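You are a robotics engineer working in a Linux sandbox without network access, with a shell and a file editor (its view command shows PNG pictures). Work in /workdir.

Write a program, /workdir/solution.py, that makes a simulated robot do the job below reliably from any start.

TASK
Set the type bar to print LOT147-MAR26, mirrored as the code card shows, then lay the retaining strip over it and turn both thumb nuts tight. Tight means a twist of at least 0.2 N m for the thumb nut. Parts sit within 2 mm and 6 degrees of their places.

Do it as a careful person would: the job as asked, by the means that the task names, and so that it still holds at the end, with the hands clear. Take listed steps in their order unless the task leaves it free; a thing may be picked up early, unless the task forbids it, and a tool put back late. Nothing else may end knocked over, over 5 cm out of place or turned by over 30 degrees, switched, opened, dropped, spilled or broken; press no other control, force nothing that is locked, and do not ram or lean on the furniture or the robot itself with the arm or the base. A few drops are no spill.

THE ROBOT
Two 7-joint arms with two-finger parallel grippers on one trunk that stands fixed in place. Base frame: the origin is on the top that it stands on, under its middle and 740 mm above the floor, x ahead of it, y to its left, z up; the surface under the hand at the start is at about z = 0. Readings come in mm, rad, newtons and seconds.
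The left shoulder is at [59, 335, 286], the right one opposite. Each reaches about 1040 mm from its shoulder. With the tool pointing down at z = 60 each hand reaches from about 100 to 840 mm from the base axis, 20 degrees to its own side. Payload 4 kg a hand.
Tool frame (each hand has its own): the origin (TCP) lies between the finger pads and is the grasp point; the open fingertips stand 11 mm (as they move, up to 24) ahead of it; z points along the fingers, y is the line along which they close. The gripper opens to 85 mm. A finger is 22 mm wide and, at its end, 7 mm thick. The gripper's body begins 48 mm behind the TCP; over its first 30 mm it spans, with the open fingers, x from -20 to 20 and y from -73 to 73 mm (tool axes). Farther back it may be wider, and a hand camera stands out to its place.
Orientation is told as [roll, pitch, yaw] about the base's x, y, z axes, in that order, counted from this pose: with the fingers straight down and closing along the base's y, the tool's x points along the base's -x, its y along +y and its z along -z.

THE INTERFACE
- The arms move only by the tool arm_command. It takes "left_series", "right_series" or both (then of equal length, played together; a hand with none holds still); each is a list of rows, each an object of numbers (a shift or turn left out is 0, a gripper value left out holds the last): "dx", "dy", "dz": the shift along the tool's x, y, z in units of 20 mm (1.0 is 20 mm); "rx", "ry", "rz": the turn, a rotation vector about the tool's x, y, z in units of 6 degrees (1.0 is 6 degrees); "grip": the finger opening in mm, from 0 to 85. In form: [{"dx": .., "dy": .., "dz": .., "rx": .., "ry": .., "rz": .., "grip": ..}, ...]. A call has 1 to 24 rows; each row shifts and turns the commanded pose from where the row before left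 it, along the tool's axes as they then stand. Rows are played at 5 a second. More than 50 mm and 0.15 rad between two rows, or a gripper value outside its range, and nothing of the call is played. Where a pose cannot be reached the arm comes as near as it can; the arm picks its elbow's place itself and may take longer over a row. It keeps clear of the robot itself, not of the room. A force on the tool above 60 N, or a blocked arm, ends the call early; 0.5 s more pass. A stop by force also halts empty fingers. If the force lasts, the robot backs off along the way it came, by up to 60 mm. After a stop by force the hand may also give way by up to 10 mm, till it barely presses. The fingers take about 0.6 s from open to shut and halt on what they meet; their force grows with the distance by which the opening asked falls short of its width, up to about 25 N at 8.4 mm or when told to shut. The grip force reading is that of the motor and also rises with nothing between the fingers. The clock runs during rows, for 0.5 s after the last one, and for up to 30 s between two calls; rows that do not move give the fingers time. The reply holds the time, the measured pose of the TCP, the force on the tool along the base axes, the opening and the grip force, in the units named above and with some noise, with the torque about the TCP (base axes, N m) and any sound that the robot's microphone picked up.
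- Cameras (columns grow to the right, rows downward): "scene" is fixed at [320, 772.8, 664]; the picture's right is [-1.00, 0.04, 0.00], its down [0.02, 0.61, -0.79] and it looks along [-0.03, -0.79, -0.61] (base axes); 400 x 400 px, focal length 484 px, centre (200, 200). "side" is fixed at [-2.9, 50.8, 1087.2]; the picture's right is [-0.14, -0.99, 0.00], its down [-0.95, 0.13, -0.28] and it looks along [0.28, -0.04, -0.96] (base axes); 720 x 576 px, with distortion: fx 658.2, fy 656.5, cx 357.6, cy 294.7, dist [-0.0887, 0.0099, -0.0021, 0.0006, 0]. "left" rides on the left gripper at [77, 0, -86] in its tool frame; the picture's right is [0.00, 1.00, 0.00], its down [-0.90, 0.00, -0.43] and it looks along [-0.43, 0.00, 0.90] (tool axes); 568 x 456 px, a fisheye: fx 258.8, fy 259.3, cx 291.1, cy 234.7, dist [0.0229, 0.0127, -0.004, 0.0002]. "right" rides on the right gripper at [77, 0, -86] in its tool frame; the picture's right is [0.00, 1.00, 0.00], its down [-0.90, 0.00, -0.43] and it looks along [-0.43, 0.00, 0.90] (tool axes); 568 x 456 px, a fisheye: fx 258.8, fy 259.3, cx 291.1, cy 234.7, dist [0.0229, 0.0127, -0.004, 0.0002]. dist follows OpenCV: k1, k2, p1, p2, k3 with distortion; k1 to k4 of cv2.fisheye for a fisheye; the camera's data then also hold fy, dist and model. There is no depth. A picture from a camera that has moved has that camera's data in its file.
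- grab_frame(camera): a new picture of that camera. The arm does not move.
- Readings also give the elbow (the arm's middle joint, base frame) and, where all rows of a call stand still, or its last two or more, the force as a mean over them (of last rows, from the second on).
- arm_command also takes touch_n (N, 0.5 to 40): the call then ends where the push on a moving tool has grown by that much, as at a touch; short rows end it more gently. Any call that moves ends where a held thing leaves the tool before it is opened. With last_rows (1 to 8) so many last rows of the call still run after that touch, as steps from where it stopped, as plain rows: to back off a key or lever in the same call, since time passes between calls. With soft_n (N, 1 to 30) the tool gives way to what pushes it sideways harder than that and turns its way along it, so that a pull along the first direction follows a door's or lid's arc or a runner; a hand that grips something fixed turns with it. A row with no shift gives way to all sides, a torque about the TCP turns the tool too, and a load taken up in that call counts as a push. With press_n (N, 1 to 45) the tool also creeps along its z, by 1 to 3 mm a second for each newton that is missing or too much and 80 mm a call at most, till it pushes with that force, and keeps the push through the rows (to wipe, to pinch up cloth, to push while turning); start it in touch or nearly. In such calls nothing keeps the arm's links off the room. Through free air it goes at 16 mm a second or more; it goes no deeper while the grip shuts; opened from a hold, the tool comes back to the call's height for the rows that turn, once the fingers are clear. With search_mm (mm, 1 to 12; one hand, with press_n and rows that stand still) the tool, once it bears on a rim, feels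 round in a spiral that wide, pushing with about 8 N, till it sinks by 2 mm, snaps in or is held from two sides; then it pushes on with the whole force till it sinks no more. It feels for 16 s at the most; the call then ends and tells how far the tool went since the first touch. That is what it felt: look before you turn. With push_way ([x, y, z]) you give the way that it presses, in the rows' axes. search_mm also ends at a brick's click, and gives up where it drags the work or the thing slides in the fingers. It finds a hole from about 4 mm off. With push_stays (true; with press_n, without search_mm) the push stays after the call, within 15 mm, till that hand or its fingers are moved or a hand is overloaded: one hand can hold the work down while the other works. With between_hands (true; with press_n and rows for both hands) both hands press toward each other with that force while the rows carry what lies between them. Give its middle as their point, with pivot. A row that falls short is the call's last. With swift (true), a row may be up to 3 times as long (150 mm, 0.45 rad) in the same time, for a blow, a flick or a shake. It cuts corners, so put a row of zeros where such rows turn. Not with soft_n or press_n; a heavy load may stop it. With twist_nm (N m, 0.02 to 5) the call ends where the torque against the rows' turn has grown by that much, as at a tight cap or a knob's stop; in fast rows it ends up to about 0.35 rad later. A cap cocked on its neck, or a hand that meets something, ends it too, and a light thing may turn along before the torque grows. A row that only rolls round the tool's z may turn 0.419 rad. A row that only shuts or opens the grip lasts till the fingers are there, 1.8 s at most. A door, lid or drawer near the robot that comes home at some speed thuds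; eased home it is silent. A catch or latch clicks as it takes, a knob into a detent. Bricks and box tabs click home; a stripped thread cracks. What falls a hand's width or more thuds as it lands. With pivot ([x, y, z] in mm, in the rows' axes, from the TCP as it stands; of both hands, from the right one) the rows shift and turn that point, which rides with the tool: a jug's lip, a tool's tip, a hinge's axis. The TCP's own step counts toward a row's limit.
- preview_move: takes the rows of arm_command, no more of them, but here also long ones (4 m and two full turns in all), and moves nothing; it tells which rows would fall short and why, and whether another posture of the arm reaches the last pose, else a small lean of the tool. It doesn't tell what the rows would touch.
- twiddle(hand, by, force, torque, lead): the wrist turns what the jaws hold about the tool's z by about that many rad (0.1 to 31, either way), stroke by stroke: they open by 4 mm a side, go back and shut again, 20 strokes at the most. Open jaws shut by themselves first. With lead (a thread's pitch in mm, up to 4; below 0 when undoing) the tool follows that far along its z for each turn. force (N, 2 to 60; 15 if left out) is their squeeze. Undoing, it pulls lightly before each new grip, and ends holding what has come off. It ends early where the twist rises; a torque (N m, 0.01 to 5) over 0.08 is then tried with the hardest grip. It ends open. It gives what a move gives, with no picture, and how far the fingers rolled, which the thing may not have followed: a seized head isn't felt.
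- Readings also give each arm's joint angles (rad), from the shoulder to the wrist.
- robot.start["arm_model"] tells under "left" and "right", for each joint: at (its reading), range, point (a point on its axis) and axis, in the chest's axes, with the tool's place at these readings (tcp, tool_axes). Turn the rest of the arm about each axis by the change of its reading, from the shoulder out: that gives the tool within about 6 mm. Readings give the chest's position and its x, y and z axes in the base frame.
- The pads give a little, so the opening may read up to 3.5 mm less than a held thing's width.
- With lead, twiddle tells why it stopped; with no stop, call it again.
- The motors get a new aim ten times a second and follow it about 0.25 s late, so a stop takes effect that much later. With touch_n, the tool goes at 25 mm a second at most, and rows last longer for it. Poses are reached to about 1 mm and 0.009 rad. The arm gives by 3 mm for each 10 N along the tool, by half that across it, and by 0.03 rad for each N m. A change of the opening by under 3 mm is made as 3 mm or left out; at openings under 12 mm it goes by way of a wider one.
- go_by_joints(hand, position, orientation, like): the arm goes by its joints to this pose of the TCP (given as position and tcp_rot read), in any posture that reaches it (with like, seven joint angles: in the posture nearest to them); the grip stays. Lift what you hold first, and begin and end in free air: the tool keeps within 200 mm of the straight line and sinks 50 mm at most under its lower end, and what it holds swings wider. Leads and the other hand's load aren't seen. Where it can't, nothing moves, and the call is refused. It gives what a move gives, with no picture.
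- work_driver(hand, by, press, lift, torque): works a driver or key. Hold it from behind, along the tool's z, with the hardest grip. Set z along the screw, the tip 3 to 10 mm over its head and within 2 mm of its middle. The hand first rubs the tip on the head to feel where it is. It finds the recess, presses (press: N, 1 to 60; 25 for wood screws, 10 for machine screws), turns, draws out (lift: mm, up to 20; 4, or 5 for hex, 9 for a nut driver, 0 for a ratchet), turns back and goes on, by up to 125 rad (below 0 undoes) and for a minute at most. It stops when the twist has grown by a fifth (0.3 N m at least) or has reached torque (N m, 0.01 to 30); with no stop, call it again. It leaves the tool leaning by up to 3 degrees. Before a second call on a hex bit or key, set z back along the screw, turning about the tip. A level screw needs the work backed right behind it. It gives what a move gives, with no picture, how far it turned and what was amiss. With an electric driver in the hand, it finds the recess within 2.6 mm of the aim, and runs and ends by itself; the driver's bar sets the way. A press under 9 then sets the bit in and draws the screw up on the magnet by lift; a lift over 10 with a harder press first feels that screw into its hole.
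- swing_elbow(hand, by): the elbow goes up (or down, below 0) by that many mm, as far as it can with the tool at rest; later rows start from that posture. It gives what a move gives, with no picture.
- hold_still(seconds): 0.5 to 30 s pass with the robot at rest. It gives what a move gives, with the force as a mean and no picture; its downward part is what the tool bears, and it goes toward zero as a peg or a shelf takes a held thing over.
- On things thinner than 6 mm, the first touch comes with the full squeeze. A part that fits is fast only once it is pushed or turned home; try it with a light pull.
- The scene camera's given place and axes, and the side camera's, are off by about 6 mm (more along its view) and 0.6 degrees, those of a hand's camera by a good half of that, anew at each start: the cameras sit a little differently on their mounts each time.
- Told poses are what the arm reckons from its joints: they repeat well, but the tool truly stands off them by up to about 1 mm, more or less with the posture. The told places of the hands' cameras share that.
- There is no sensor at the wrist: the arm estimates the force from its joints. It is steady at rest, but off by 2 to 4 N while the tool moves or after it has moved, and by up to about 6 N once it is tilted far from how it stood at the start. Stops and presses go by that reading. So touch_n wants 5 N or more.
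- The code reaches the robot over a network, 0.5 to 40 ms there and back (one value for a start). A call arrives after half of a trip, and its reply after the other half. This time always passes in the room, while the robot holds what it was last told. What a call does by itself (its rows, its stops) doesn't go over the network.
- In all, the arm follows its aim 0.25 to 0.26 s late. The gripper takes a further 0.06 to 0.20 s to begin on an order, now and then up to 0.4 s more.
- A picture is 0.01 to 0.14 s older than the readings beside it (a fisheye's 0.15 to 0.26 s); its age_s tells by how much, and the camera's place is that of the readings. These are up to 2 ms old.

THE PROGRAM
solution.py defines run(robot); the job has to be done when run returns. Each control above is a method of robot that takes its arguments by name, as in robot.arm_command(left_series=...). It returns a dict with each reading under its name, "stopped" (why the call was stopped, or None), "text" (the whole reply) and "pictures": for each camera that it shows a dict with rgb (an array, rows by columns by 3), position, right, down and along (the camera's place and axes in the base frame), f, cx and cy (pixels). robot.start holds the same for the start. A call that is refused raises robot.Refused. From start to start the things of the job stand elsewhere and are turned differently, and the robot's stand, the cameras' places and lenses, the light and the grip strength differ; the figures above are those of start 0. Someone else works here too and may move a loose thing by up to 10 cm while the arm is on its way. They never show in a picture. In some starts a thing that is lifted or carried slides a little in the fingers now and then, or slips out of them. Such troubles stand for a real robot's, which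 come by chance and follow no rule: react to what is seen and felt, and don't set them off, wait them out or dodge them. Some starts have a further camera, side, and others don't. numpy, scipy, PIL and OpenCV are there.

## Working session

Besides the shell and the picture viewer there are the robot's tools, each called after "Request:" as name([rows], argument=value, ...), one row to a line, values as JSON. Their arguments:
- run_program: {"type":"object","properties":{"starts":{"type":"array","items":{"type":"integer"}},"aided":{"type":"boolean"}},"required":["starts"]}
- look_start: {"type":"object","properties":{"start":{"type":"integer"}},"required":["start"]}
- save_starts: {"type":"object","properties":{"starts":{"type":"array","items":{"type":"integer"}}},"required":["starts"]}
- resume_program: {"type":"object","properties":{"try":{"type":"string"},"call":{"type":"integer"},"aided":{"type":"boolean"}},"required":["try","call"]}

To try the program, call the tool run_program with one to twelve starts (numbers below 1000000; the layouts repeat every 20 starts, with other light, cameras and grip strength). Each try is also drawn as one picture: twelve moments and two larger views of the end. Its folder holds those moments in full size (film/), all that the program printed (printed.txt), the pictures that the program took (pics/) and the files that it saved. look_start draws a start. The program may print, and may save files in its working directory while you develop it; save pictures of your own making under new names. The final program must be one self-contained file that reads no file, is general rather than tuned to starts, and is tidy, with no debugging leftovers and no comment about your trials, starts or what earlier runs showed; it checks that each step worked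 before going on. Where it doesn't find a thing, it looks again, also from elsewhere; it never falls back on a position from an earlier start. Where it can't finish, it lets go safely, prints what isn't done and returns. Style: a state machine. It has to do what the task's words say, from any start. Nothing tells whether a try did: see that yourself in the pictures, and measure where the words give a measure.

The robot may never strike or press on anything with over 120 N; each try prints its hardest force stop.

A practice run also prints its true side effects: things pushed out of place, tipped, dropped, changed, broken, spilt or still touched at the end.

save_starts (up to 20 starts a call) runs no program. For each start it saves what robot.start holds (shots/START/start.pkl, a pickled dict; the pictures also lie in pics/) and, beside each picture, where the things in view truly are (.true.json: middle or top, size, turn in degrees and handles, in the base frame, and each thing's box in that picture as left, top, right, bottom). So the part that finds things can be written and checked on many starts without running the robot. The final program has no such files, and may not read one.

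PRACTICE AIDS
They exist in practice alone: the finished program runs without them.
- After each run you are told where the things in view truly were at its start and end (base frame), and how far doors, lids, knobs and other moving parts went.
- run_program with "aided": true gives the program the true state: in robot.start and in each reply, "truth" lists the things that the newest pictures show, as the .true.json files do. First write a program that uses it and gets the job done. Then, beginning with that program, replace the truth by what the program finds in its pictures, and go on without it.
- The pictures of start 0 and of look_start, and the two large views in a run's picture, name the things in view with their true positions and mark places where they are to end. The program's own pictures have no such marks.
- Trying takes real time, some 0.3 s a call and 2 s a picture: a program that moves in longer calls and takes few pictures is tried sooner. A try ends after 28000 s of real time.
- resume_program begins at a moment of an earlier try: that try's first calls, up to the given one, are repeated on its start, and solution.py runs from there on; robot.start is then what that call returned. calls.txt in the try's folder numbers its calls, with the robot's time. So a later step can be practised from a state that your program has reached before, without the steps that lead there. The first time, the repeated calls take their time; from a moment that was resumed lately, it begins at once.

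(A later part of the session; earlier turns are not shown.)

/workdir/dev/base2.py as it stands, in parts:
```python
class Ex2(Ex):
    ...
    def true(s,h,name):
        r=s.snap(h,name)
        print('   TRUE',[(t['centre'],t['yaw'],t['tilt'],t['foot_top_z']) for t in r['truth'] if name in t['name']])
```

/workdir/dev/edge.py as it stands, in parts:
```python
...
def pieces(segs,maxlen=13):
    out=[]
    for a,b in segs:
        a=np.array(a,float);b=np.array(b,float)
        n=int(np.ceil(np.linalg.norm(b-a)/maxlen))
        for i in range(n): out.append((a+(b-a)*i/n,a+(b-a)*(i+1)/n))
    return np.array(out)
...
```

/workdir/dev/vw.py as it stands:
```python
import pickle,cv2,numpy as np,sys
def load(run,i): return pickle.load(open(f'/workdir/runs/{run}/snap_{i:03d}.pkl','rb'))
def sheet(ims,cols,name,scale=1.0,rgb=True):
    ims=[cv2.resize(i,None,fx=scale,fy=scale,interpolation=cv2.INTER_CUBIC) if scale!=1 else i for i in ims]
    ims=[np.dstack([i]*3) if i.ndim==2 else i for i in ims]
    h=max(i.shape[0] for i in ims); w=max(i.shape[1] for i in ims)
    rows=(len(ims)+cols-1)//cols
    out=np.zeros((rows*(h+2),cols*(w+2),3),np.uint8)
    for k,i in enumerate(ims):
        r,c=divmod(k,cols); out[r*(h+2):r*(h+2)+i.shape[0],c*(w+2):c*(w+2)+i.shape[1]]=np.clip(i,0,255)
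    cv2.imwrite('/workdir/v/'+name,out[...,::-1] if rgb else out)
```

View /workdir/v/a.png

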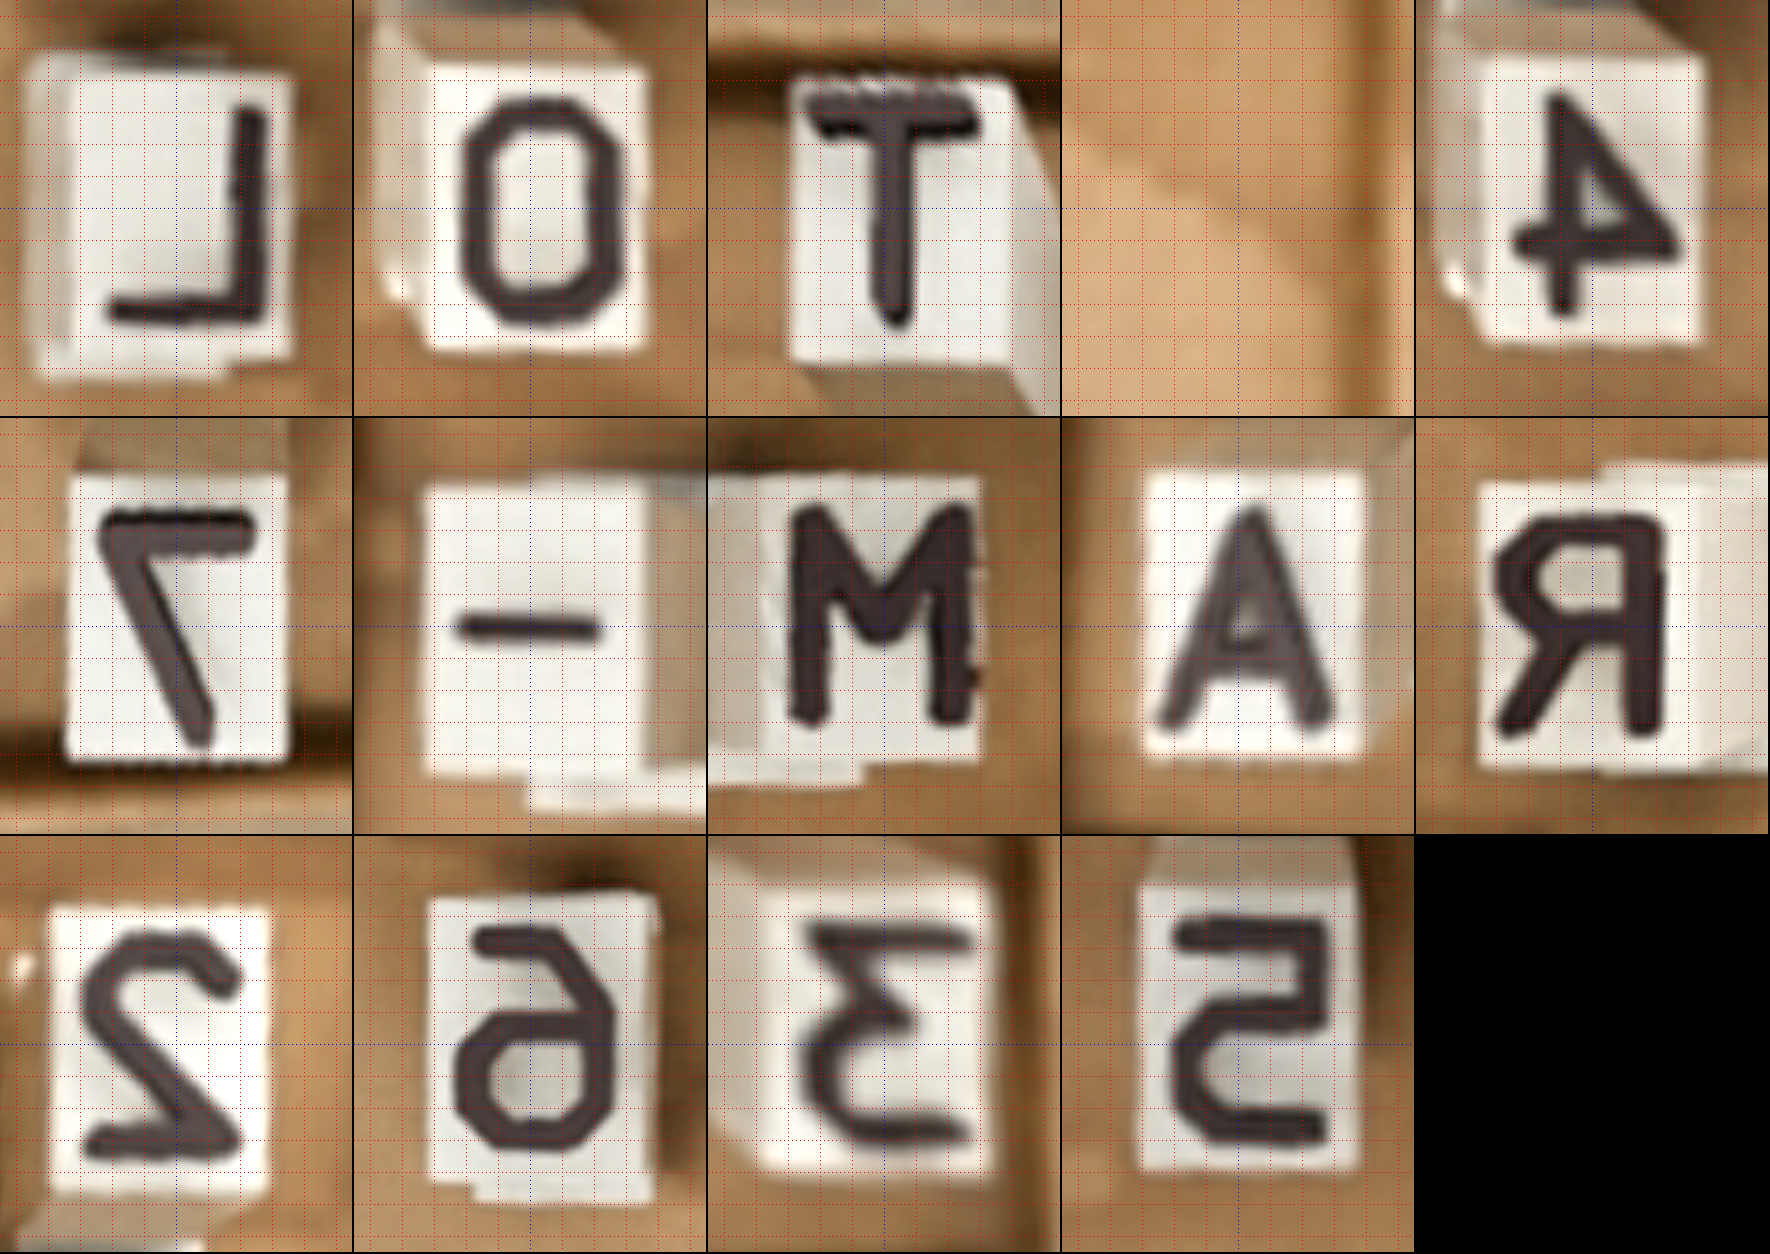

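```bash
cd /workdir/dev; cat > t3.py <<'EOF'
import json,glob,pickle,numpy as np
s=pickle.load(open('../shots/0/start.pkl','rb')); print(s['arm_model']['left']['axis'],s['arm_model']['left']['at'])
SH={'left':np.array([60,330,286.]),'right':np.array([60,-330,286.])}
def ok(h,p,yaw,tilt,lim):
    a=np.radians(yaw); t=np.radians(tilt); x=-np.array([np.cos(a),np.sin(a),0]); z=np.array([0,0,-1.])*np.cos(t)+x*np.sin(t)
    w=p-309.5*z-SH[h]; d=np.linalg.norm(w); az=np.degrees(np.arctan2(w[1],w[0])); sN=(yaw-az)%360
    return 255<d<715 and abs(sN-180)<lim
for lim in (165,181):
  print('lim',lim)
  for i in range(20):
    T={}
    for f in glob.glob(f'../shots/{i}/pics/*.true.json'):
        for t in json.load(open(f))['things']: T[t['name']+str(t['centre'])*('nut' in t['name'])]=t
    B=np.array(T['retaining strip']['centre'])-[180,0,0]
    out=[]
    for k,n in enumerate('letter l,letter o,letter t,figure one,figure four,figure seven,dash,letter m,letter a,letter r,figure two,figure six'.split(',')):
        t=T[n+' slug']; p=np.array(t['centre'][:2]+[44.]); q=np.array([B[0],B[1]+(k-5.5)*17,61.])
        r='--'
        for tilt in (0,5,-5,10,-10,15,-15,20,-20):
            c=[h[0] for h in SH for f in (0,180) if ok(h,p,t['yaw']+f,tilt,lim) and ok(h,q,-90+f,tilt,lim) and ok(h,p+[0,0,60],t['yaw']+f,tilt,lim)]
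            if c: r=''.join(sorted(set(c)))+(str(tilt) if tilt else ''); break
        out.append(r)
    print(i,B[:2],' '.join('%-5s'%o for o in out))
EOF
python t3.py
```

```text
[[0.0, 0.0, -1.0], [-0.1263, 0.992, 0.0], [0.3066, 0.039, 0.951], [0.5168, 0.8322, -0.2008], [0.781, -0.5544, -0.2874], [0.5788, 0.8155, -0.0002], [-0.0008, 0.0003, -1.0]] [-0.12671, 0.31433, -0.70703, 1.6263, 0.21101, 1.2802, 2.52462]
lim 165
0 [215.   0.] l     l     lr    lr    l5    lr    l     lr    l     lr    l     lr   
1 [ 265. -100.] r     l15   lr    lr    r     lr    lr    lr    lr    l5    l5    lr   
2 [265. -50.] r     lr    lr    lr    r     lr    lr    lr    lr    lr    lr    lr   
3 [215. -50.] l     l     lr    lr    l10   lr    lr    lr    lr    l     l     lr   
4 [265. -50.] r     r     lr    lr    r     lr    l     lr    lr    lr    lr    lr   
5 [ 215. -100.] r10   l5    l     lr    l20   r     r     lr    r     r     l     lr   
6 [265.   0.] lr    l     lr    lr    l     l     l     l     l     lr    lr    l    
7 [215.  50.] l     l     r     lr    l     r5    l     lr    l5    lr    l     l    
8 [ 265. -100.] r     r     lr    lr    r     lr    lr    lr    lr    r     r     lr   
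9 [265. -50.] r     r     lr    lr    r     lr    l     lr    l     lr    lr    lr   
10 [265. -50.] r     lr    lr    lr    lr10  lr    l     lr    l     lr    lr    lr   
11 [265. -50.] r     r     lr    lr    r     r     l     lr    r     r     lr    lr   
12 [265. -50.] r     lr    lr    lr    r     lr    l     lr    lr    lr    lr    lr   
13 [265. -50.] r     r     lr    lr    r     lr    l     lr    lr    lr    lr    lr   
14 [215. -50.] l     l     lr    lr    l10   lr    lr    lr    lr    l     l     lr   
15 [215. -50.] l5    l     lr    lr    l15   lr    lr    lr    lr    l     l     lr   
16 [165.   0.] l     l     lr    lr    l     r     l     lr    r5    l     l     lr   
17 [265. -50.] r     r     lr    lr    r     r     lr    lr    r     lr    lr    lr   
18 [265.  50.] lr    l     lr    lr    r     l     l     l     l     lr    l     l    
19 [215. -50.] l     l     lr    lr    r5    lr    lr    lr    lr    l     l     lr   
lim 181
0 [215.   0.] l     l     lr    lr    l5    lr    l     lr    l     lr    l     lr   
1 [ 265. -100.] r     l15   lr    lr    r     lr    lr    lr    lr    l5    l5    lr   
2 [265. -50.] r     lr    lr    lr    r     lr    lr    lr    lr    lr    lr    lr   
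3 [215. -50.] l     l     lr    lr    l10   lr    lr    lr    lr    l     l     lr   
4 [265. -50.] r     r     lr    lr    r     lr    l     lr    lr    lr    lr    lr   
5 [ 215. -100.] r10   l5    l     lr    l20   r     r     lr    r     r     l     lr   
6 [265.   0.] lr    l     lr    lr    l     l     l     l     l     lr    lr    l    
7 [215.  50.] l     l     r     lr    l     r5    l     lr    l5    lr    l     l    
8 [ 265. -100.] r     r     lr    lr    r     lr    lr    lr    lr    r     r     lr   
9 [265. -50.] r     r     lr    lr    r     lr    l     lr    l     lr    lr    lr   
10 [265. -50.] r     lr    lr    lr    lr10  lr    l     lr    l     lr    lr    lr   
11 [265. -50.] r     r     lr    lr    r     r     l     lr    r     r     lr    lr   
12 [265. -50.] r     lr    lr    lr    r     lr    l     lr    lr    lr    lr    lr   
13 [265. -50.] r     r     lr    lr    r     lr    l     lr    lr    lr    lr    lr   
14 [215. -50.] l     l     lr    lr    l10   lr    lr    lr    lr    l     l     lr   
15 [215. -50.] l5    l     lr    lr    l15   lr    lr    lr    lr    l     l     lr   
16 [165.   0.] l     l     lr    lr    l     r     l     lr    r5    l     l     lr   
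17 [265. -50.] r     r     lr    lr    r     r     lr    lr    r     lr    lr    lr   
18 [265.  50.] lr    l     lr    lr    r     l     l     l     l     lr    l     l    
19 [215. -50.] l     l     lr    lr    r5    lr    lr    lr    lr    l     l     lr   
```

```bash
mkdir -p /workdir/src; cd /workdir/src; cat > a_head.py <<'EOF'
"""Sets LOT147-MAR26 in the type bar, lays the retaining strip over it and tightens both thumb nuts.

Everything is found with the two hand cameras, whose mounts are calibrated on the empty bar.
Lengths are in mm and angles in degrees, in the base frame unless a name says otherwise.
"""
import math
from dataclasses import dataclass, replace
from functools import lru_cache

import cv2
import numpy as np
from scipy import ndimage
from scipy.optimize import least_squares
from scipy.spatial.transform import Rotation

CODE = "LOT147-MAR26"

# The bar's x axis runs from its last pocket to its first one, at the robot's right; slugs and strip lie alike.
BAR_SIZE, BAR_TOP, PLATE_SIZE = (283.6, 44.2), 34.0, (330.0, 62.0)
POCKET_SIZE, POCKET_PITCH, POCKET_FLOOR = (15.3, 25.2), 17.0, 22.0
STUD_X, STUD_TOP = 123.5, 50.0
SLUG_THICK, SLUG_HEAD, SLUG_FOOT, SLUG_LEDGE, SLUG_HIGH, GLYPH_Z = 14.0, 18.0, 24.0, 12.0, 34.0, 33.2
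TRAY_FLOOR = 4.0
STRIP_SIZE, STRIP_THICK, WINDOW_SIZE, REST_TOP = (282.0, 42.0), 8.0, (204.0, 19.5), 12.0
NUT_WIDE, NUT_HIGH, NUT_BORE, THREAD_PITCH = 26.0, 12.0, 6.0, 1.0
CARD_HIGH, CARD_LEAN = 265.0, 0.36

# The strokes of each sign as it prints, on a grid of 4 by 6 units of 2 mm.
FONT = {
    "L": [[(0, 6), (0, 0), (4, 0)]],
    "O": [[(1, 0), (0, 1), (0, 5), (1, 6), (3, 6), (4, 5), (4, 1), (3, 0), (1, 0)]],
    "T": [[(0, 6), (4, 6)], [(2, 6), (2, 0)]],
    "M": [[(0, 0), (0, 6), (2, 3), (4, 6), (4, 0)]],
    "A": [[(0, 0), (2, 6), (4, 0)], [(0.7, 2), (3.3, 2)]],
    "R": [[(0, 0), (0, 6), (3, 6), (4, 5), (4, 4), (3, 3), (0, 3)], [(2, 3), (4, 0)]],
    "F": [[(4, 6), (0, 6), (0, 0)], [(0, 3), (3, 3)]],
    "-": [[(0, 3), (4, 3)]],
    "1": [[(1, 5), (2, 6), (2, 0)], [(1, 0), (3, 0)]],
    "2": [[(0, 5), (1, 6), (3, 6), (4, 5), (4, 4), (0, 0), (4, 0)]],
    "3": [[(0, 6), (4, 6), (2, 3.5), (3, 3.5), (4, 2.5), (4, 1), (3, 0), (0, 0)]],
    "4": [[(3, 0), (3, 6), (0, 2), (4, 2)]],
    "5": [[(4, 6), (0, 6), (0, 3.5), (3, 3.5), (4, 2.5), (4, 1), (3, 0), (0, 0)]],
    "6": [[(3.5, 6), (1.5, 6), (0, 4), (0, 1), (1, 0), (3, 0), (4, 1), (4, 2.5), (3, 3.5), (0, 3.5)]],
    "7": [[(0, 6), (4, 6), (1.5, 0)]],
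}
SYMMETRIC = "O-"


# ---------------------------------------------------------------- geometry

UP = np.array([0.0, 0.0, 1.0])
TOOL_DOWN = np.diag([-1.0, 1.0, -1.0])


def about_y(angle):
    c, s = math.cos(math.radians(angle)), math.sin(math.radians(angle))
    return np.array([[c, 0, s], [0, 1, 0], [-s, 0, c]])


def about_z(angle):
    c, s = math.cos(math.radians(angle)), math.sin(math.radians(angle))
    return np.array([[c, -s, 0], [s, c, 0], [0, 0, 1]])


def wrapped(angle, period=360.0):
    return (angle + period / 2) % period - period / 2


def apart(a, b):
    """The level distance of two points."""
    return math.hypot(a[0] - b[0], a[1] - b[1])


@dataclass(frozen=True, eq=False)
class Place:
    """Where a thing stands: the middle of its underside and its turn about the vertical."""
    p: np.ndarray
    yaw: float = 0.0

    def point(self, local):
        return self.p + np.asarray(local, float) @ about_z(self.yaw).T

    def local(self, point):
        return (np.asarray(point, float) - self.p) @ about_z(self.yaw)

    def shifted(self, x=0.0, y=0.0, z=0.0):
        return Place(self.point([x, y, z]), self.yaw)


@dataclass(frozen=True, eq=False)
class Pose:
    """A pose of the tool: pointing down, turned by yaw, then tilted about its closing line (camera up)."""
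    p: np.ndarray
    yaw: float
    tilt: float = 0.0

    @property
    def axes(self):
        return about_z(self.yaw) @ TOOL_DOWN @ about_y(self.tilt)

    def raised(self, by):
        return replace(self, p=self.p + by * UP)

    def at_least(self, height):
        return self.raised(max(0.0, height - self.p[2]))

    def toward(self, other, part):
        return Pose(self.p + part * (other.p - self.p), self.yaw + part * (other.yaw - self.yaw),
                    self.tilt + part * (other.tilt - self.tilt))


def line(start, end, step=45.0, turn=8.0):
    """Poses from start (left out) to end, in steps of at most that shift and turn."""
    count = max(1, math.ceil(np.linalg.norm(end.p - start.p) / step),
                math.ceil(math.hypot(end.yaw - start.yaw, end.tilt - start.tilt) / turn))
    return [start.toward(end, (i + 1) / count) for i in range(count)]


def grid(half_x, half_y, step):
    """Points of a level grid about the origin, x by y by 3."""
    nx, ny = round(half_x / step), round(half_y / step)
    x, y = np.meshgrid(np.arange(-nx, nx + 1) * step, np.arange(-ny, ny + 1) * step, indexing="ij")
    return np.dstack([x, y, np.zeros_like(x)]).astype(float)


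def outline(size, pieces=(1, 1), centre=0.0):
    """The edges of a level rectangle, anticlockwise and cut into pieces, as pairs of points."""
    corners = np.array([(-1, -1, 0), (1, -1, 0), (1, 1, 0), (-1, 1, 0)]) * [size[0] / 2, size[1] / 2, 0]
    corners += [centre, 0, 0]
    edges = []
    for i in range(4):
        marks = np.linspace(corners[i], corners[(i + 1) % 4], pieces[i % 2] + 1)
        edges += zip(marks[:-1], marks[1:])
    return np.array(edges)


def along(edges, count=10):
    part = np.linspace(0.1, 0.9, count)[None, :, None]
    return edges[:, :1] * (1 - part) + edges[:, 1:] * part


def box_gap(points, place, size):
    """The level distance of points from a rectangle, below 0 inside it."""
    over = np.abs(place.local(points)[..., :2]) - np.asarray(size) / 2
    return np.linalg.norm(np.maximum(over, 0), axis=-1) + np.minimum(over.max(axis=-1), 0)


def pocket_x(index):
    return ((len(CODE) - 1) / 2 - index) * POCKET_PITCH


def tip_ahead(opening):
    """How far the fingertips stand ahead of the TCP."""
    return float(np.interp(opening, [0, 18, 26, 42, 60, 85], [24.0, 24.4, 24.1, 22.6, 19.2, 11.0]))


@lru_cache(maxsize=None)
def hand_hull(opening):
    """Points on the outside of fingers, gripper, cameras and wrist, in the tool frame."""
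    tip, half = tip_ahead(opening), opening / 2
    points = [(x, side * y, tip - back) for back, thick in ((0, 7.5), (9, 8), (18, 10), (28, 17), (40, 27))
              for x in (-11, -4, 4, 11) for side in (-1, 1) for y in (half, half + thick)]
    blocks = [((-20, 20), 70, (-48, -78)), ((70, 97), 15, (-76, -112)), ((82,), 48, (-130, -155)),
              ((-58,), 18, (-80, -125))]
    points += [(x, side * y, z) for xs, y, zs in blocks for x in xs for side in (-1, 0, 1) for z in zs]
    points += [(46 * math.cos(a), 46 * math.sin(a), z) for a in np.arange(8) * math.pi / 4 for z in (-95, -190, -290)]
    return np.array(points, float)
EOF
cat > b_vision.py <<'EOF'


# ---------------------------------------------------------------- vision

def sample(image, pixels):
    """The image at these (column, row) pairs."""
    flat = pixels.reshape(-1, pixels.shape[-2], 2).astype(np.float32)
    values = cv2.remap(image, flat[..., 0], flat[..., 1], cv2.INTER_LINEAR, borderMode=cv2.BORDER_REPLICATE)
    return values.reshape(pixels.shape[:-1] + image.shape[2:])


class Eye:
    """What is known of one hand's camera: the error of its mount and its colours for wood and paper."""

    def __init__(self):
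        self.mount = np.zeros(6)
        self.wood, self.paper = -0.45, 0.0


class View:
    """One picture of a hand's fisheye camera."""

    def __init__(self, picture, eye, tcp, tool, opening):
        self.eye, self.tcp, self.tool, self.opening = eye, tcp, tool, opening
        rgb = np.asarray(picture["rgb"], np.float32)[..., :3]
        self.light = rgb.mean(axis=2)
        self.colour = np.log(cv2.GaussianBlur(rgb, (0, 0), 0.6) + 6)
        self.blueness = self.colour[..., 2] - self.colour[..., 0]
        u, _, v = np.linalg.svd(np.array([picture["right"], picture["down"], picture["along"]], float).T)
        self.told_axes, self.told_place = u @ v, np.array(picture["position"], float)
        self.focal = np.array([picture["f"], picture.get("fy", picture["f"])], float)
        self.centre = np.array([picture["cx"], picture["cy"]], float)
        self.lens = np.array(picture["dist"][:4], float)

    @property
    def tone(self):
        """Blueness on a scale with the table's wood at 0 and white paper at 1."""
        return (self.blueness - np.float32(self.eye.wood)) / np.float32(self.eye.paper - self.eye.wood)

    @property
    def place(self):
        return self.told_place + self.told_axes @ self.eye.mount[:3]

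    def in_camera(self, points, mount=None):
        mount = self.eye.mount if mount is None else mount
        return ((points - self.told_place) @ self.told_axes - mount[:3]) @ Rotation.from_rotvec(mount[3:]).as_matrix()

    def project(self, points, mount=None):
        q = self.in_camera(points, mount)
        off = np.hypot(q[..., 0], q[..., 1]) + 1e-9
        angle = np.arctan2(off, q[..., 2])
        a2, k = angle ** 2, self.lens
        bent = angle * (1 + a2 * (k[0] + a2 * (k[1] + a2 * (k[2] + a2 * k[3]))))
        return q[..., :2] * (bent / off)[..., None] * self.focal + self.centre

    def sees(self, points):
        """Which points lie in the picture and are not hidden by the gripper."""
        q, pixels = self.in_camera(points), self.project(points)
        seen = q[..., 2] > 0.5 * np.linalg.norm(q, axis=-1)
        seen &= np.all((pixels > 4) & (pixels < np.array(self.light.shape[::-1]) - 5), axis=-1)
        origin, ray = (self.place - self.tcp) @ self.tool, (points - self.place) @ self.tool
        tip, half = tip_ahead(self.opening), self.opening / 2
        for x, front in ((20.0, -10.0), (12.0, tip + 2), (-12.0, tip + 2)):
            part = (x - origin[0]) / np.minimum(ray[..., 0], -1e-6)
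            y, z = np.abs(origin[1] + part * ray[..., 1]), origin[2] + part * ray[..., 2]
            finger = (z < front) & (y > half - 1) & (y < half + 12 + 0.8 * (tip - z))
            seen &= ~((part < 1) & (finger | (z < -45)))
        return seen

    def at(self, image, points):
        return sample(image, self.project(points))

    def at_height(self, point, height):
        """The point of that height on the line of sight through a point."""
        ray = point - self.place
        return self.place + ray * ((height - self.place[2]) / ray[..., 2])[..., None]


def mosaic(views, points, channel):
    """A channel at these points, each from the view that looks at it most steeply, and which points were seen."""
    values, best = None, np.zeros(points.shape[:-1])
    for view in views:
        ray = view.place - points
        steep = np.where(view.sees(points), ray[..., 2] / np.linalg.norm(ray, axis=-1), 0.0)
        seen = view.at(getattr(view, channel), points)
        values = np.zeros_like(seen) if values is None else values
        better = steep > best
        values[better], best[better] = seen[better], steep[better]
    return values, best > 0


def disc(radius):
    return cv2.getStructuringElement(cv2.MORPH_ELLIPSE, (2 * radius + 1, 2 * radius + 1))


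def morph(mask, operation, radius):
    return cv2.morphologyEx(mask.astype(np.uint8), operation, disc(radius)).astype(bool)


def blobs(mask, least):
    """The connected parts of a mask with at least that many cells, the largest first."""
    labels, count = ndimage.label(mask)
    sizes = np.bincount(labels.ravel(), minlength=count + 1)[1:]
    return [labels == i + 1 for i in np.argsort(-sizes) if sizes[i] >= least]


def peaks(score, least, spacing):
    """The cells of a score's local maxima, the highest first."""
    cells = np.argwhere((score >= ndimage.maximum_filter(score, spacing)) & (score > least))
    return sorted(map(tuple, cells), key=lambda cell: -score[cell])


def long_box(points):
    """The place and size of the least rectangle round level points, its x axis toward the robot's right."""
    (x, y), (a, b), yaw = cv2.minAreaRect(points[:, :2].astype(np.float32))
    if a < b:
        a, b, yaw = b, a, yaw + 90
    return Place(np.array([x, y, 0.0]), wrapped(yaw + 90, 180) - 90), (a, b)


def learn_colours(view):
    """Takes the camera's colours from a view of the table with a card at its far side."""
    points = grid(250, 300, 4) + [view.place[0] + 60, view.place[1], 0]
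    values = view.at(view.blueness, points)[view.sees(points) & (view.at(view.light, points) > 45)]
    counts, edges = np.histogram(values, np.arange(-1.4, 0.8, 0.01))
    counts = ndimage.gaussian_filter1d(counts.astype(float), 3)
    wood = edges[np.argmax(counts * (edges < np.percentile(values, 55)))]
    view.eye.wood = wood
    view.eye.paper = edges[np.argmax(counts * (edges > wood + 0.25) * (edges < wood + 0.9))]


def find_edges(image, pixels, window):
    """Finds the falling edge next to each row of pixels: a point on it, its normal and its contrast per pixel."""
    tangent = pixels[:, -1] - pixels[:, 0]
    normal = tangent[:, ::-1] * [-1, 1] / (np.linalg.norm(tangent, axis=1, keepdims=True) + 1e-9)
    offsets = np.arange(-window - 1, window + 1.01, 0.25)
    profile = sample(image, pixels[:, :, None] + normal[:, None, None] * offsets[:, None]).mean(axis=1)
    fall = -4 * ndimage.gaussian_filter1d(profile, 2.0, axis=1, order=1, mode="nearest")
    tops = np.where(fall >= ndimage.maximum_filter1d(fall, 3, axis=1), fall, 0) * (np.abs(offsets) <= window)
    top = np.argmax(tops * np.exp(-0.5 * (offsets / (0.6 * window)) ** 2), axis=1).clip(1, len(offsets) - 2)
    rows = np.arange(len(pixels))
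    before, peak, after = fall[rows, top - 1], fall[rows, top], fall[rows, top + 1]
    offset = offsets[top] + 0.125 * (before - after) / np.minimum(before - 2 * peak + after, -1e-9)
    return pixels.mean(axis=1) + normal * offset[:, None], normal, tops[rows, top]


def fit_edges(images, project, usable, start, doubt, contrast, windows):
    """Fits a model's parameters so that its edges, which project(parameters) draws into each image, lie on
    falling edges there. Gives the parameters and the share of the usable edges that agree."""
    fitted = prior = np.array(start, float)
    for window in windows:
        found = [find_edges(image, pixels, window) for image, pixels in zip(images, project(fitted))]
        points, normals, contrasts = (np.concatenate(part) for part in zip(*found))
        good = usable & (contrasts > contrast)

        def misses(x):
            return ((np.concatenate(project(x)).mean(axis=1) - points) * normals).sum(axis=1)[good]

        def residuals(x):
            miss = misses(x) / (0.25 * window)
            return np.r_[np.sign(miss) * np.sqrt(np.log1p(miss ** 2)), (x - prior) / doubt]

        fitted = least_squares(residuals, fitted, x_scale=doubt, max_nfev=12).x
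    return fitted, np.sum(np.abs(misses(fitted)) < 0.6) / max(1, usable.sum())


def best_shift(view, image, edges, reach):
    """The level shift of edges, up to reach, that lays them best on falling edges of the image."""
    shifts = grid(reach, reach, 1.0).reshape(-1, 1, 1, 3)
    run = edges[:, 1] - edges[:, 0]
    outward = 0.9 * np.cross(run, UP) / np.linalg.norm(run, axis=1, keepdims=True)
    points = along(edges, 3)
    keep = view.sees(points).all(axis=1)
    inside, outside = (view.at(image, shifts + (points + side * outward[:, None])[keep]) for side in (-1, 1))
    fall = (inside - outside).mean(axis=2)
    return shifts[np.argmax((np.sign(fall) * np.sqrt(np.abs(fall))).sum(axis=1)), 0, 0]


BAR_EDGES = np.concatenate([outline(BAR_SIZE, (14, 2))] + [outline(POCKET_SIZE, centre=pocket_x(i))[:, ::-1]
                                                           for i in range(len(CODE))]) + BAR_TOP * UP
STRIP_EDGES = np.concatenate([outline(STRIP_SIZE, (14, 2)), outline(WINDOW_SIZE, (10, 1))[:, ::-1]])


def calibrate(views, bar):
    """Fits the camera's mount and the bar's place to views of the empty bar from several sides."""
    eye, count = views[0].eye, len(views)
    points = along(BAR_EDGES)
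    shifts = [best_shift(view, view.light, bar.point(BAR_EDGES), 9) for view in views]

    def project_each(x):
        return [view.project(Place(bar.p + shift + x[3 * i:3 * i + 3], bar.yaw + x[-1]).point(points))
                for i, (view, shift) in enumerate(zip(views, shifts))]

    def project_all(x):
        placed = Place(bar.p + [x[6], x[7], 0], bar.yaw + x[8]).point(points)
        return [view.project(placed + x[9 + 3 * i:12 + 3 * i], x[:6]) for i, view in enumerate(views)]

    images = [view.light for view in views]
    usable = np.concatenate([view.sees(bar.point(points) + shift).all(axis=1) for view, shift in zip(views, shifts)])
    rough, _ = fit_edges(images, project_each, usable, np.zeros(3 * count + 1), np.r_[[4.0] * 3 * count, 2.0], 2.5, (4, 3, 2))
    drawn = np.concatenate(project_each(rough)).mean(axis=1)[usable]
    doubt = np.r_[[4.0] * 3, [0.008] * 3, 20.0, 20.0, 3.0, [0.25] * 3 * count]
    start = np.r_[eye.mount, np.zeros(3 + 3 * count)]
    start = least_squares(lambda x: np.r_[(np.concatenate(project_all(x)).mean(axis=1)[usable] - drawn).ravel(),
                                          (x - start) / doubt], start, x_scale=doubt).x
    start[9:] = 0
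    x, share = fit_edges(images, project_all, usable, start, doubt, 2.5, (3, 2, 1.5, 1.2))
    return x[:6], Place(bar.p + [x[6], x[7], 0], bar.yaw + x[8]), share


def glyph_ink(sign, points, blur):
    """How dark a slug's face is at these points of its own frame."""
    gap = np.full(points.shape[:-1], np.inf)
    for stroke in FONT[sign]:
        corners = (np.array(stroke, float) - [2, 3]) * [-2, 2]
        for a, b in zip(corners[:-1], corners[1:]):
            part = np.clip((points[..., :2] - a) @ (b - a) / ((b - a) @ (b - a)), 0, 1)
            gap = np.minimum(gap, np.linalg.norm(points[..., :2] - a - part[..., None] * (b - a), axis=-1))
    return 1 / (1 + np.exp((gap - 1.05) / blur))


def unit(values):
    values = values - values.mean(axis=-1, keepdims=True)
    return values / (np.linalg.norm(values, axis=-1, keepdims=True) + 1e-6)


COARSE_FACE, FINE_FACE = grid(6, 8, 1.0), grid(5.5, 7.5, 0.5)
COARSE_GLYPHS = unit(np.array([-glyph_ink(sign, COARSE_FACE, 0.5).ravel() for sign in FONT]))
FINE_GLYPHS = {sign: unit(-glyph_ink(sign, FINE_FACE, 0.35).ravel()) for sign in FONT}


def fit_glyph(view, sign, face):
    """Refines the place of a face that shows this sign; gives it with the match, 1 at best."""
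    def moved(x):
        return Place(face.point([x[0], x[1], 0]), face.yaw + x[2])

    def residuals(x):
        return unit(view.at(view.light, moved(x).point(FINE_FACE)).ravel()) - FINE_GLYPHS[sign]

    x, steps = np.zeros(3), np.diag([0.25, 0.25, 2.0])
    for _ in range(6):
        slopes = np.array([residuals(x + step) - residuals(x - step) for step in steps]).T / 2
        x -= steps @ np.clip(np.linalg.lstsq(slopes, residuals(x), rcond=None)[0], -3, 3)
    return moved(x), 1 - 0.5 * np.sum(residuals(x) ** 2)


def read_face(view, point, reach=4):
    """The likeliest signs of a face near a point, as (match, sign, place of the face), the best first."""
    field, turns = grid(6 + reach, 8 + reach, 1.0), np.arange(0.0, 360.0, 10.0)
    soft = cv2.GaussianBlur(view.light, (0, 0), 0.6)
    patches = view.at(soft, np.array([Place(point, turn).point(field) for turn in turns]))
    windows = np.lib.stride_tricks.sliding_window_view(patches, COARSE_FACE.shape[:2], axis=(1, 2))
    match = unit(windows.reshape(windows.shape[:3] + (-1,))) @ COARSE_GLYPHS.T.astype(np.float32)
    readings = []
    for index in np.argsort(-match.max(axis=(0, 1, 2)))[:4]:
        turn, i, j = np.unravel_index(np.argmax(match[..., index]), match.shape[:3])
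        sign = list(FONT)[index]
        face, score = fit_glyph(view, sign, Place(point, turns[turn]).shifted(i - reach, j - reach))
        readings.append((score, sign, face))
    return sorted(readings, key=lambda reading: -reading[0])


def find_faces(view, centre, reach, allowed):
    """Reads the upturned slug faces at the height of centre; allowed(points) tells where they may be."""
    points = grid(reach, reach, 1.0) + centre
    light, tone = view.at(view.light, points), view.at(view.tone, points)
    white = cv2.morphologyEx(light, cv2.MORPH_CLOSE, disc(3))
    pale = cv2.GaussianBlur((tone > 0.35).astype(np.float32), (0, 0), 3.0)
    ink = cv2.GaussianBlur(np.where(tone > 0.15, 1 - light / (white + 1), 0).astype(np.float32), (0, 0), 3.5)
    score = ink * (pale > 0.6) * view.sees(points) * allowed(points)
    faces = []
    for cell in peaks(score, 0.04, 11)[:30]:
        best, second = read_face(view, points[cell])[:2]
        whole = view.sees(best[2].point(FINE_FACE[::11, ::15])).all()
        if whole and best[0] > 0.75 and best[0] - second[0] > 0.04:
            faces.append(best)
    return sorted(faces, key=lambda face: -face[0])


def find_nuts(views, centre, half_x, half_y, allowed):
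    """Brass rings with a dark bore whose tops lie at the height of centre, as (score, middle), the best first."""
    step = 1.5
    points = grid(half_x, half_y, step) + centre
    offsets = grid(24, 24, step)
    radius, bearing = np.hypot(offsets[..., 0], offsets[..., 1]), np.arctan2(offsets[..., 1], offsets[..., 0])

    def mean(image, inner, outer, sector=True):
        kernel = ((radius >= inner) & (radius <= outer) & sector).astype(np.float32)
        return cv2.filter2D(image, -1, kernel / kernel.sum(), borderType=cv2.BORDER_REPLICATE)

    found = []
    for view in views:
        colour, tone = view.at(view.colour, points), view.at(view.tone, points)
        light = colour[..., :2].mean(axis=2)
        brass = np.dstack([1.5 * light, colour[..., 1] - colour[..., 2]])
        rims = []
        for middle in np.arange(8) * math.pi / 4:
            sector = np.cos(bearing - middle) > 0.9
            rims.append(np.linalg.norm(mean(brass, 6, 11, sector) - mean(brass, 16, 21, sector), axis=2))
        rim = np.sort(rims, axis=0)[1:4].mean(axis=0)
        bore = np.min([mean(light, 5, 10, np.cos(bearing - middle) > 0.7) for middle in np.arange(4) * math.pi / 2], axis=0)
        score = np.sqrt(np.maximum(bore - mean(light, 0, 2.2), 0) * rim) * (mean(tone, 5, 11) < 0.25)
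        score *= morph(view.sees(points), cv2.MORPH_ERODE, 7) & allowed(points)
        found += [(score[cell], points[cell]) for cell in peaks(score, 0.22, 15)]
    nuts = []
    for score, point in sorted(found, key=lambda nut: -nut[0]):
        if all(apart(point, other) > 20 for _, other in nuts):
            nuts.append((score, point))
    return nuts


def find_bore(view, top, reach=2.0):
    """The middle of a nut's bore near a point of its top, and how much darker it is than the brass."""
    shifts, patch = grid(reach, reach, 0.2).reshape(-1, 3), grid(6, 6, 0.5).reshape(-1, 3)
    radius = np.linalg.norm(patch, axis=1)
    light = view.at(view.light, top + shifts[:, None] + patch)
    bore, brass = (light[:, ring].mean(axis=1) for ring in (radius <= NUT_BORE / 2, (radius > 3.4) & (radius < 5.5)))
    best = np.argmax(brass - bore)
    return top + shifts[best], 1 - bore[best] / (brass[best] + 1)
EOF
cat > /workdir/dev/lib.py <<'EOF'
import sys,pickle,glob,json,numpy as np,cv2,types,os
sys.path.insert(0,'/workdir/dev')
from vw import sheet,load
def build():
    src=''.join(open(f).read() for f in sorted(glob.glob('/workdir/src/[a-y]_*.py')))
    open('/workdir/dev/sol.py','w').write(src)
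build()
import sol
from sol import *
def tool_of(rpy): return Rotation.from_euler('xyz',rpy).as_matrix()@TOOL_DOWN
def start_views(i):
    s=pickle.load(open(f'/workdir/shots/{i}/start.pkl','rb'))
    V=[View(s['pictures'][h],Eye(),np.array(s[h+'_position']),tool_of(s[h+'_tcp_rot']),85) for h in('left','right')]
    T={}
    for f in glob.glob(f'/workdir/shots/{i}/pics/*.true.json'):
        for t in json.load(open(f))['things']: T[t['name']+str(t['centre'])*('nut' in t['name'])]=t
    return s,V,T
NAMES=dict(zip('letter l,letter o,letter t,figure one,figure four,figure seven,dash,letter m,letter a,letter r,figure two,figure six,figure three,figure five,letter f'.split(','),'LOT147-MAR2635F'))
EOF
cd /workdir/dev; cat > t4.py <<'EOF'
from lib import *
import time
eye=Eye(); eye.wood=-.5; eye.paper=-.03
def V(r,i,w=85):
    p=load(r,i); return View(p,eye,p['tcp'],tool_of(p['rpy']),w)
P=[V('004_start0',i) for i in range(19)]
for k,v in enumerate(P): print(k,v.tcp,round(np.degrees(np.arctan2(-v.tool[1,0],-v.tool[0,0]))),end='; ')
print()
for sel in ((2,8,14,16),(0,7,13,17),(4,10,15,18),(1,9,14)):
    t=time.time(); m,b,sh=calibrate([P[i] for i in sel],Place(np.array([212.,4,0]),-89.3)); print(m[:3].round(2),np.degrees(m[3:]).round(2),b.p.round(2),round(b.yaw,2),round(sh,2),time.time()-t)
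eye.mount=m
for r,i,c,w in (('007_start0',1,(270,-280),18),('007_start0',14,(330,270),18),('006_start0',1,(270,-300),85),('006_start0',3,(270,-330),85),('003_start0',5,(270,-300),85)):
    v=V(r,i,w); t=time.time()
    F=find_faces(v,np.array([*c,37.2]),110,lambda p:True)
    print(v.tcp,[(s,round(m,2),f.p[:2].round(1).tolist(),round(wrapped(f.yaw),1)) for m,s,f in F],round(time.time()-t,2))
for i in range(20):
    s,Vs,T=start_views(i)
    for v in Vs: learn_colours(v)
    N=find_nuts(Vs,np.array([330,0,12.]),230,400,lambda p:True)
    tr=[t['centre'] for n,t in T.items() if 'nut' in n]
    print(i,[(round(v.eye.wood,2),round(v.eye.paper,2)) for v in Vs],[(round(float(s),2),'OK' if min(apart(p,q) for q in tr)<8 else p[:2].round().tolist()) for s,p in N[:6]],tr)
EOF
python t4.py 2>&1 | sed 's/np.float64//g'
```

```text
0 [214.5 -99.4  69.8] -90; 1 [ 215.1 -100.5  110.3] -90; 2 [215.  -19.3  69.7] -90; 3 [214.8  60.   70.5] -90; 4 [215.2  58.9 150.2] -90; 5 [244.9  20.   99.5] -90; 6 [200.  -59.8 109.9] 180; 7 [215.5 -59.6  71.2] 90; 8 [215.   19.8  69.3] 90; 9 [214.9  99.9  70.4] 90; 10 [215.2 -60.3 149.1] 90; 11 [185.3   0.4 100.2] 90; 12 [200.2 -49.8 100.7] -135; 13 [249.7 -50.4 100. ] -45; 14 [292.3   0.3 149.5] 0; 15 [259.2 -60.3  70.4] 0; 16 [260.2  59.8  69.8] 0; 17 [291.9   0.7 100.2] 0; 18 [ 330.5 -119.7   59.6] 0; 
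[-0.93 -0.08  3.64] [-0.22 -0.13  0.1 ] [215.74   0.43   0.  ] -90.34 0.94 2.2805721759796143
[-2.29 -1.58  2.84] [ 0.02  0.64 -1.72] [213.41   2.07   0.  ] -88.37 0.82 2.9716596603393555
[-1.01 -0.07  3.65] [-0.26 -0.05 -0.31] [2.1583e+02 2.0000e-01 0.0000e+00] -89.96 0.9 2.7421154975891113
[-0.98  0.1   3.73] [-0.07 -0.08 -0.07] [215.68   0.25   0.  ] -90.16 0.99 1.1936404705047607
[ 297.3 -280.8  113.4] [('2', (0.96), [239.1, -240.9], (92.3)), ('O', (0.95), [239.6, -284.8], (87.2)), ('R', (0.95), [297.1, -240.2], (95.7)), ('-', (0.89), [166.1, -174.0], (-87.6)), ('L', (0.82), [299.5, -347.6], (-89.7))] 0.97
[353.  203.8 113.6] [('7', (0.97), [305.7, 295.0], (-100.4)), ('T', (0.97), [300.0, 251.7], (84.2)), ('-', (0.96), [369.0, 331.5], (87.4)), ('3', (0.96), [294.3, 208.0], (-100.3)), ('6', (0.94), [363.2, 287.8], (-94.5)), ('A', (0.93), [311.5, 338.7], (-96.3)), ('M', (0.87), [357.2, 244.3], (-101.2)), ('-', (0.82), [249.3, 307.5], (90.9)), ('L', (0.81), [261.4, 179.9], (84.1))] 1.32
[ 273.  -338.8   79.2] [('L', (0.99), [297.6, -284.6], (-85.9)), ('O', (0.97), [239.6, -285.4], (87.1)), ('2', (0.96), [239.2, -241.5], (93.9)), ('R', (0.95), [297.0, -240.8], (95.5)), ('5', (0.95), [298.0, -328.6], (-91.7)), ('F', (0.93), [240.3, -329.1], (-88.6)), ('4', (0.91), [240.5, -372.7], (-89.7))] 0.77
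[ 273.4 -426.3   79.5] [('4', (0.97), [240.7, -372.9], (-91.4)), ('F', (0.96), [240.7, -329.1], (-88.1)), ('5', (0.96), [298.5, -328.3], (-93.2))] 0.34
[ 270.1 -299.3  119.9] [('L', (0.98), [297.3, -283.9], (-85.2)), ('2', (0.96), [238.5, -240.9], (92.9)), ('R', (0.95), [296.5, -240.0], (96.1)), ('O', (0.95), [239.3, -284.9], (88.4)), ('5', (0.94), [297.8, -328.0], (-91.9)), ('4', (0.92), [240.3, -372.7], (-90.4)), ('F', (0.9), [240.1, -328.7], (-87.4)), ('1', (0.84), [160.7, -186.2], (177.4))] 0.85
Traceback (most recent call last):
  File "/workdir/dev/t4.py", line 18, in <module>
    for v in Vs: learn_colours(v)
                 ~~~~~~~~~~~~~^^^
  File "/workdir/dev/sol.py", line 294, in learn_colours
    wood = edges[np.argmax(counts * (edges < np.percentile(values, 55)))]
                           ~~~~~~~^~~~~~~~~~~~~~~~~~~~~~~~~~~~~~~~~~~~~
ValueError: operands could not be broadcast together with shapes (219,) (220,) 
```

```bash
cd /workdir/dev; python - <<'EOF'
import re
f='/workdir/src/b_vision.py'; s=open(f).read()
s=s.replace('''    counts, edges = np.histogram(values, np.arange(-1.4, 0.8, 0.01))
    counts = ndimage.gaussian_filter1d(counts.astype(float), 3)
    wood = edges[np.argmax(counts * (edges < np.percentile(values, 55)))]
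    view.eye.wood = wood
    view.eye.paper = edges[np.argmax(counts * (edges > wood + 0.25) * (edges < wood + 0.9))]
''','''    levels = np.arange(-1.4, 0.8, 0.01)
    counts = ndimage.gaussian_filter1d(np.histogram(values, np.r_[levels, 0.8] - 0.005)[0].astype(float), 3)
    wood = levels[np.argmax(counts * (levels < np.percentile(values, 45)))]
    view.eye.wood = wood
    view.eye.paper = levels[np.argmax(counts * (levels > wood + 0.25) * (levels < wood + 0.9))]
''')
s=s.replace('''def best_shift(view, image, edges, reach):
    """The level shift of edges, up to reach, that lays them best on falling edges of the image."""
    shifts = grid(reach, reach, 1.0).reshape(-1, 1, 1, 3)
''','''def best_shift(view, image, edges, reach, heights):
    """The shift of level edges, up to reach and by one of the heights, that lays them best on falling edges."""
    shifts = np.array([grid(reach, reach, 1.0) + height * UP for height in heights]).reshape(-1, 1, 1, 3)
''')
s=s.replace("bar.point(BAR_EDGES), 9) for view","bar.point(BAR_EDGES), 9, range(-6, 7, 2)) for view")
open(f,'w').write(s)
EOF
python t4.py 2>&1 | sed 's/np.float64//g' | grep -v "^\[ *[23]"
```

```text
0 [214.5 -99.4  69.8] -90; 1 [ 215.1 -100.5  110.3] -90; 2 [215.  -19.3  69.7] -90; 3 [214.8  60.   70.5] -90; 4 [215.2  58.9 150.2] -90; 5 [244.9  20.   99.5] -90; 6 [200.  -59.8 109.9] 180; 7 [215.5 -59.6  71.2] 90; 8 [215.   19.8  69.3] 90; 9 [214.9  99.9  70.4] 90; 10 [215.2 -60.3 149.1] 90; 11 [185.3   0.4 100.2] 90; 12 [200.2 -49.8 100.7] -135; 13 [249.7 -50.4 100. ] -45; 14 [292.3   0.3 149.5] 0; 15 [259.2 -60.3  70.4] 0; 16 [260.2  59.8  69.8] 0; 17 [291.9   0.7 100.2] 0; 18 [ 330.5 -119.7   59.6] 0; 
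Traceback (most recent call last):
  File "/workdir/dev/t4.py", line 10, in <module>
    t=time.time(); m,b,sh=calibrate([P[i] for i in sel],Place(np.array([212.,4,0]),-89.3)); print(m[:3].round(2),np.degrees(m[3:]).round(2),b.p.round(2),round(b.yaw,2),round(sh,2),time.time()-t)
                          ~~~~~~~~~^^^^^^^^^^^^^^^^^^^^^^^^^^^^^^^^^^^^^^^^^^^^^^^^^^^^^^^
  File "/workdir/dev/sol.py", line 355, in calibrate
    shifts = [best_shift(view, view.light, bar.point(BAR_EDGES), 9, range(-6, 7, 2)) for view in views]
              ~~~~~~~~~~^^^^^^^^^^^^^^^^^^^^^^^^^^^^^^^^^^^^^^^^^^^^^^^^^^^^^^^^^^^^
  File "/workdir/dev/sol.py", line 341, in best_shift
    inside, outside = (view.at(image, shifts + (points + side * outward[:, None])[keep]) for side in (-1, 1))
    ^^^^^^^^^^^^^^^
  File "/workdir/dev/sol.py", line 341, in <genexpr>
    inside, outside = (view.at(image, shifts + (points + side * outward[:, None])[keep]) for side in (-1, 1))
                       ~~~~~~~^^^^^^^^^^^^^^^^^^^^^^^^^^^^^^^^^^^^^^^^^^^^^^^^^^^^^^^^^^
  File "/workdir/dev/sol.py", line 238, in at
    return sample(image, self.project(points))
  File "/workdir/dev/sol.py", line 175, in sample
    values = cv2.remap(image, flat[..., 0], flat[..., 1], cv2.INTER_LINEAR, borderMode=cv2.BORDER_REPLICATE)
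cv2.error: OpenCV(4.12.0) /io/opencv/modules/imgproc/src/imgwarp.cpp:1713: error: (-215:Assertion failed) dst.cols < SHRT_MAX && dst.rows < SHRT_MAX && src.cols < SHRT_MAX && src.rows < SHRT_MAX in function 'remap'
```

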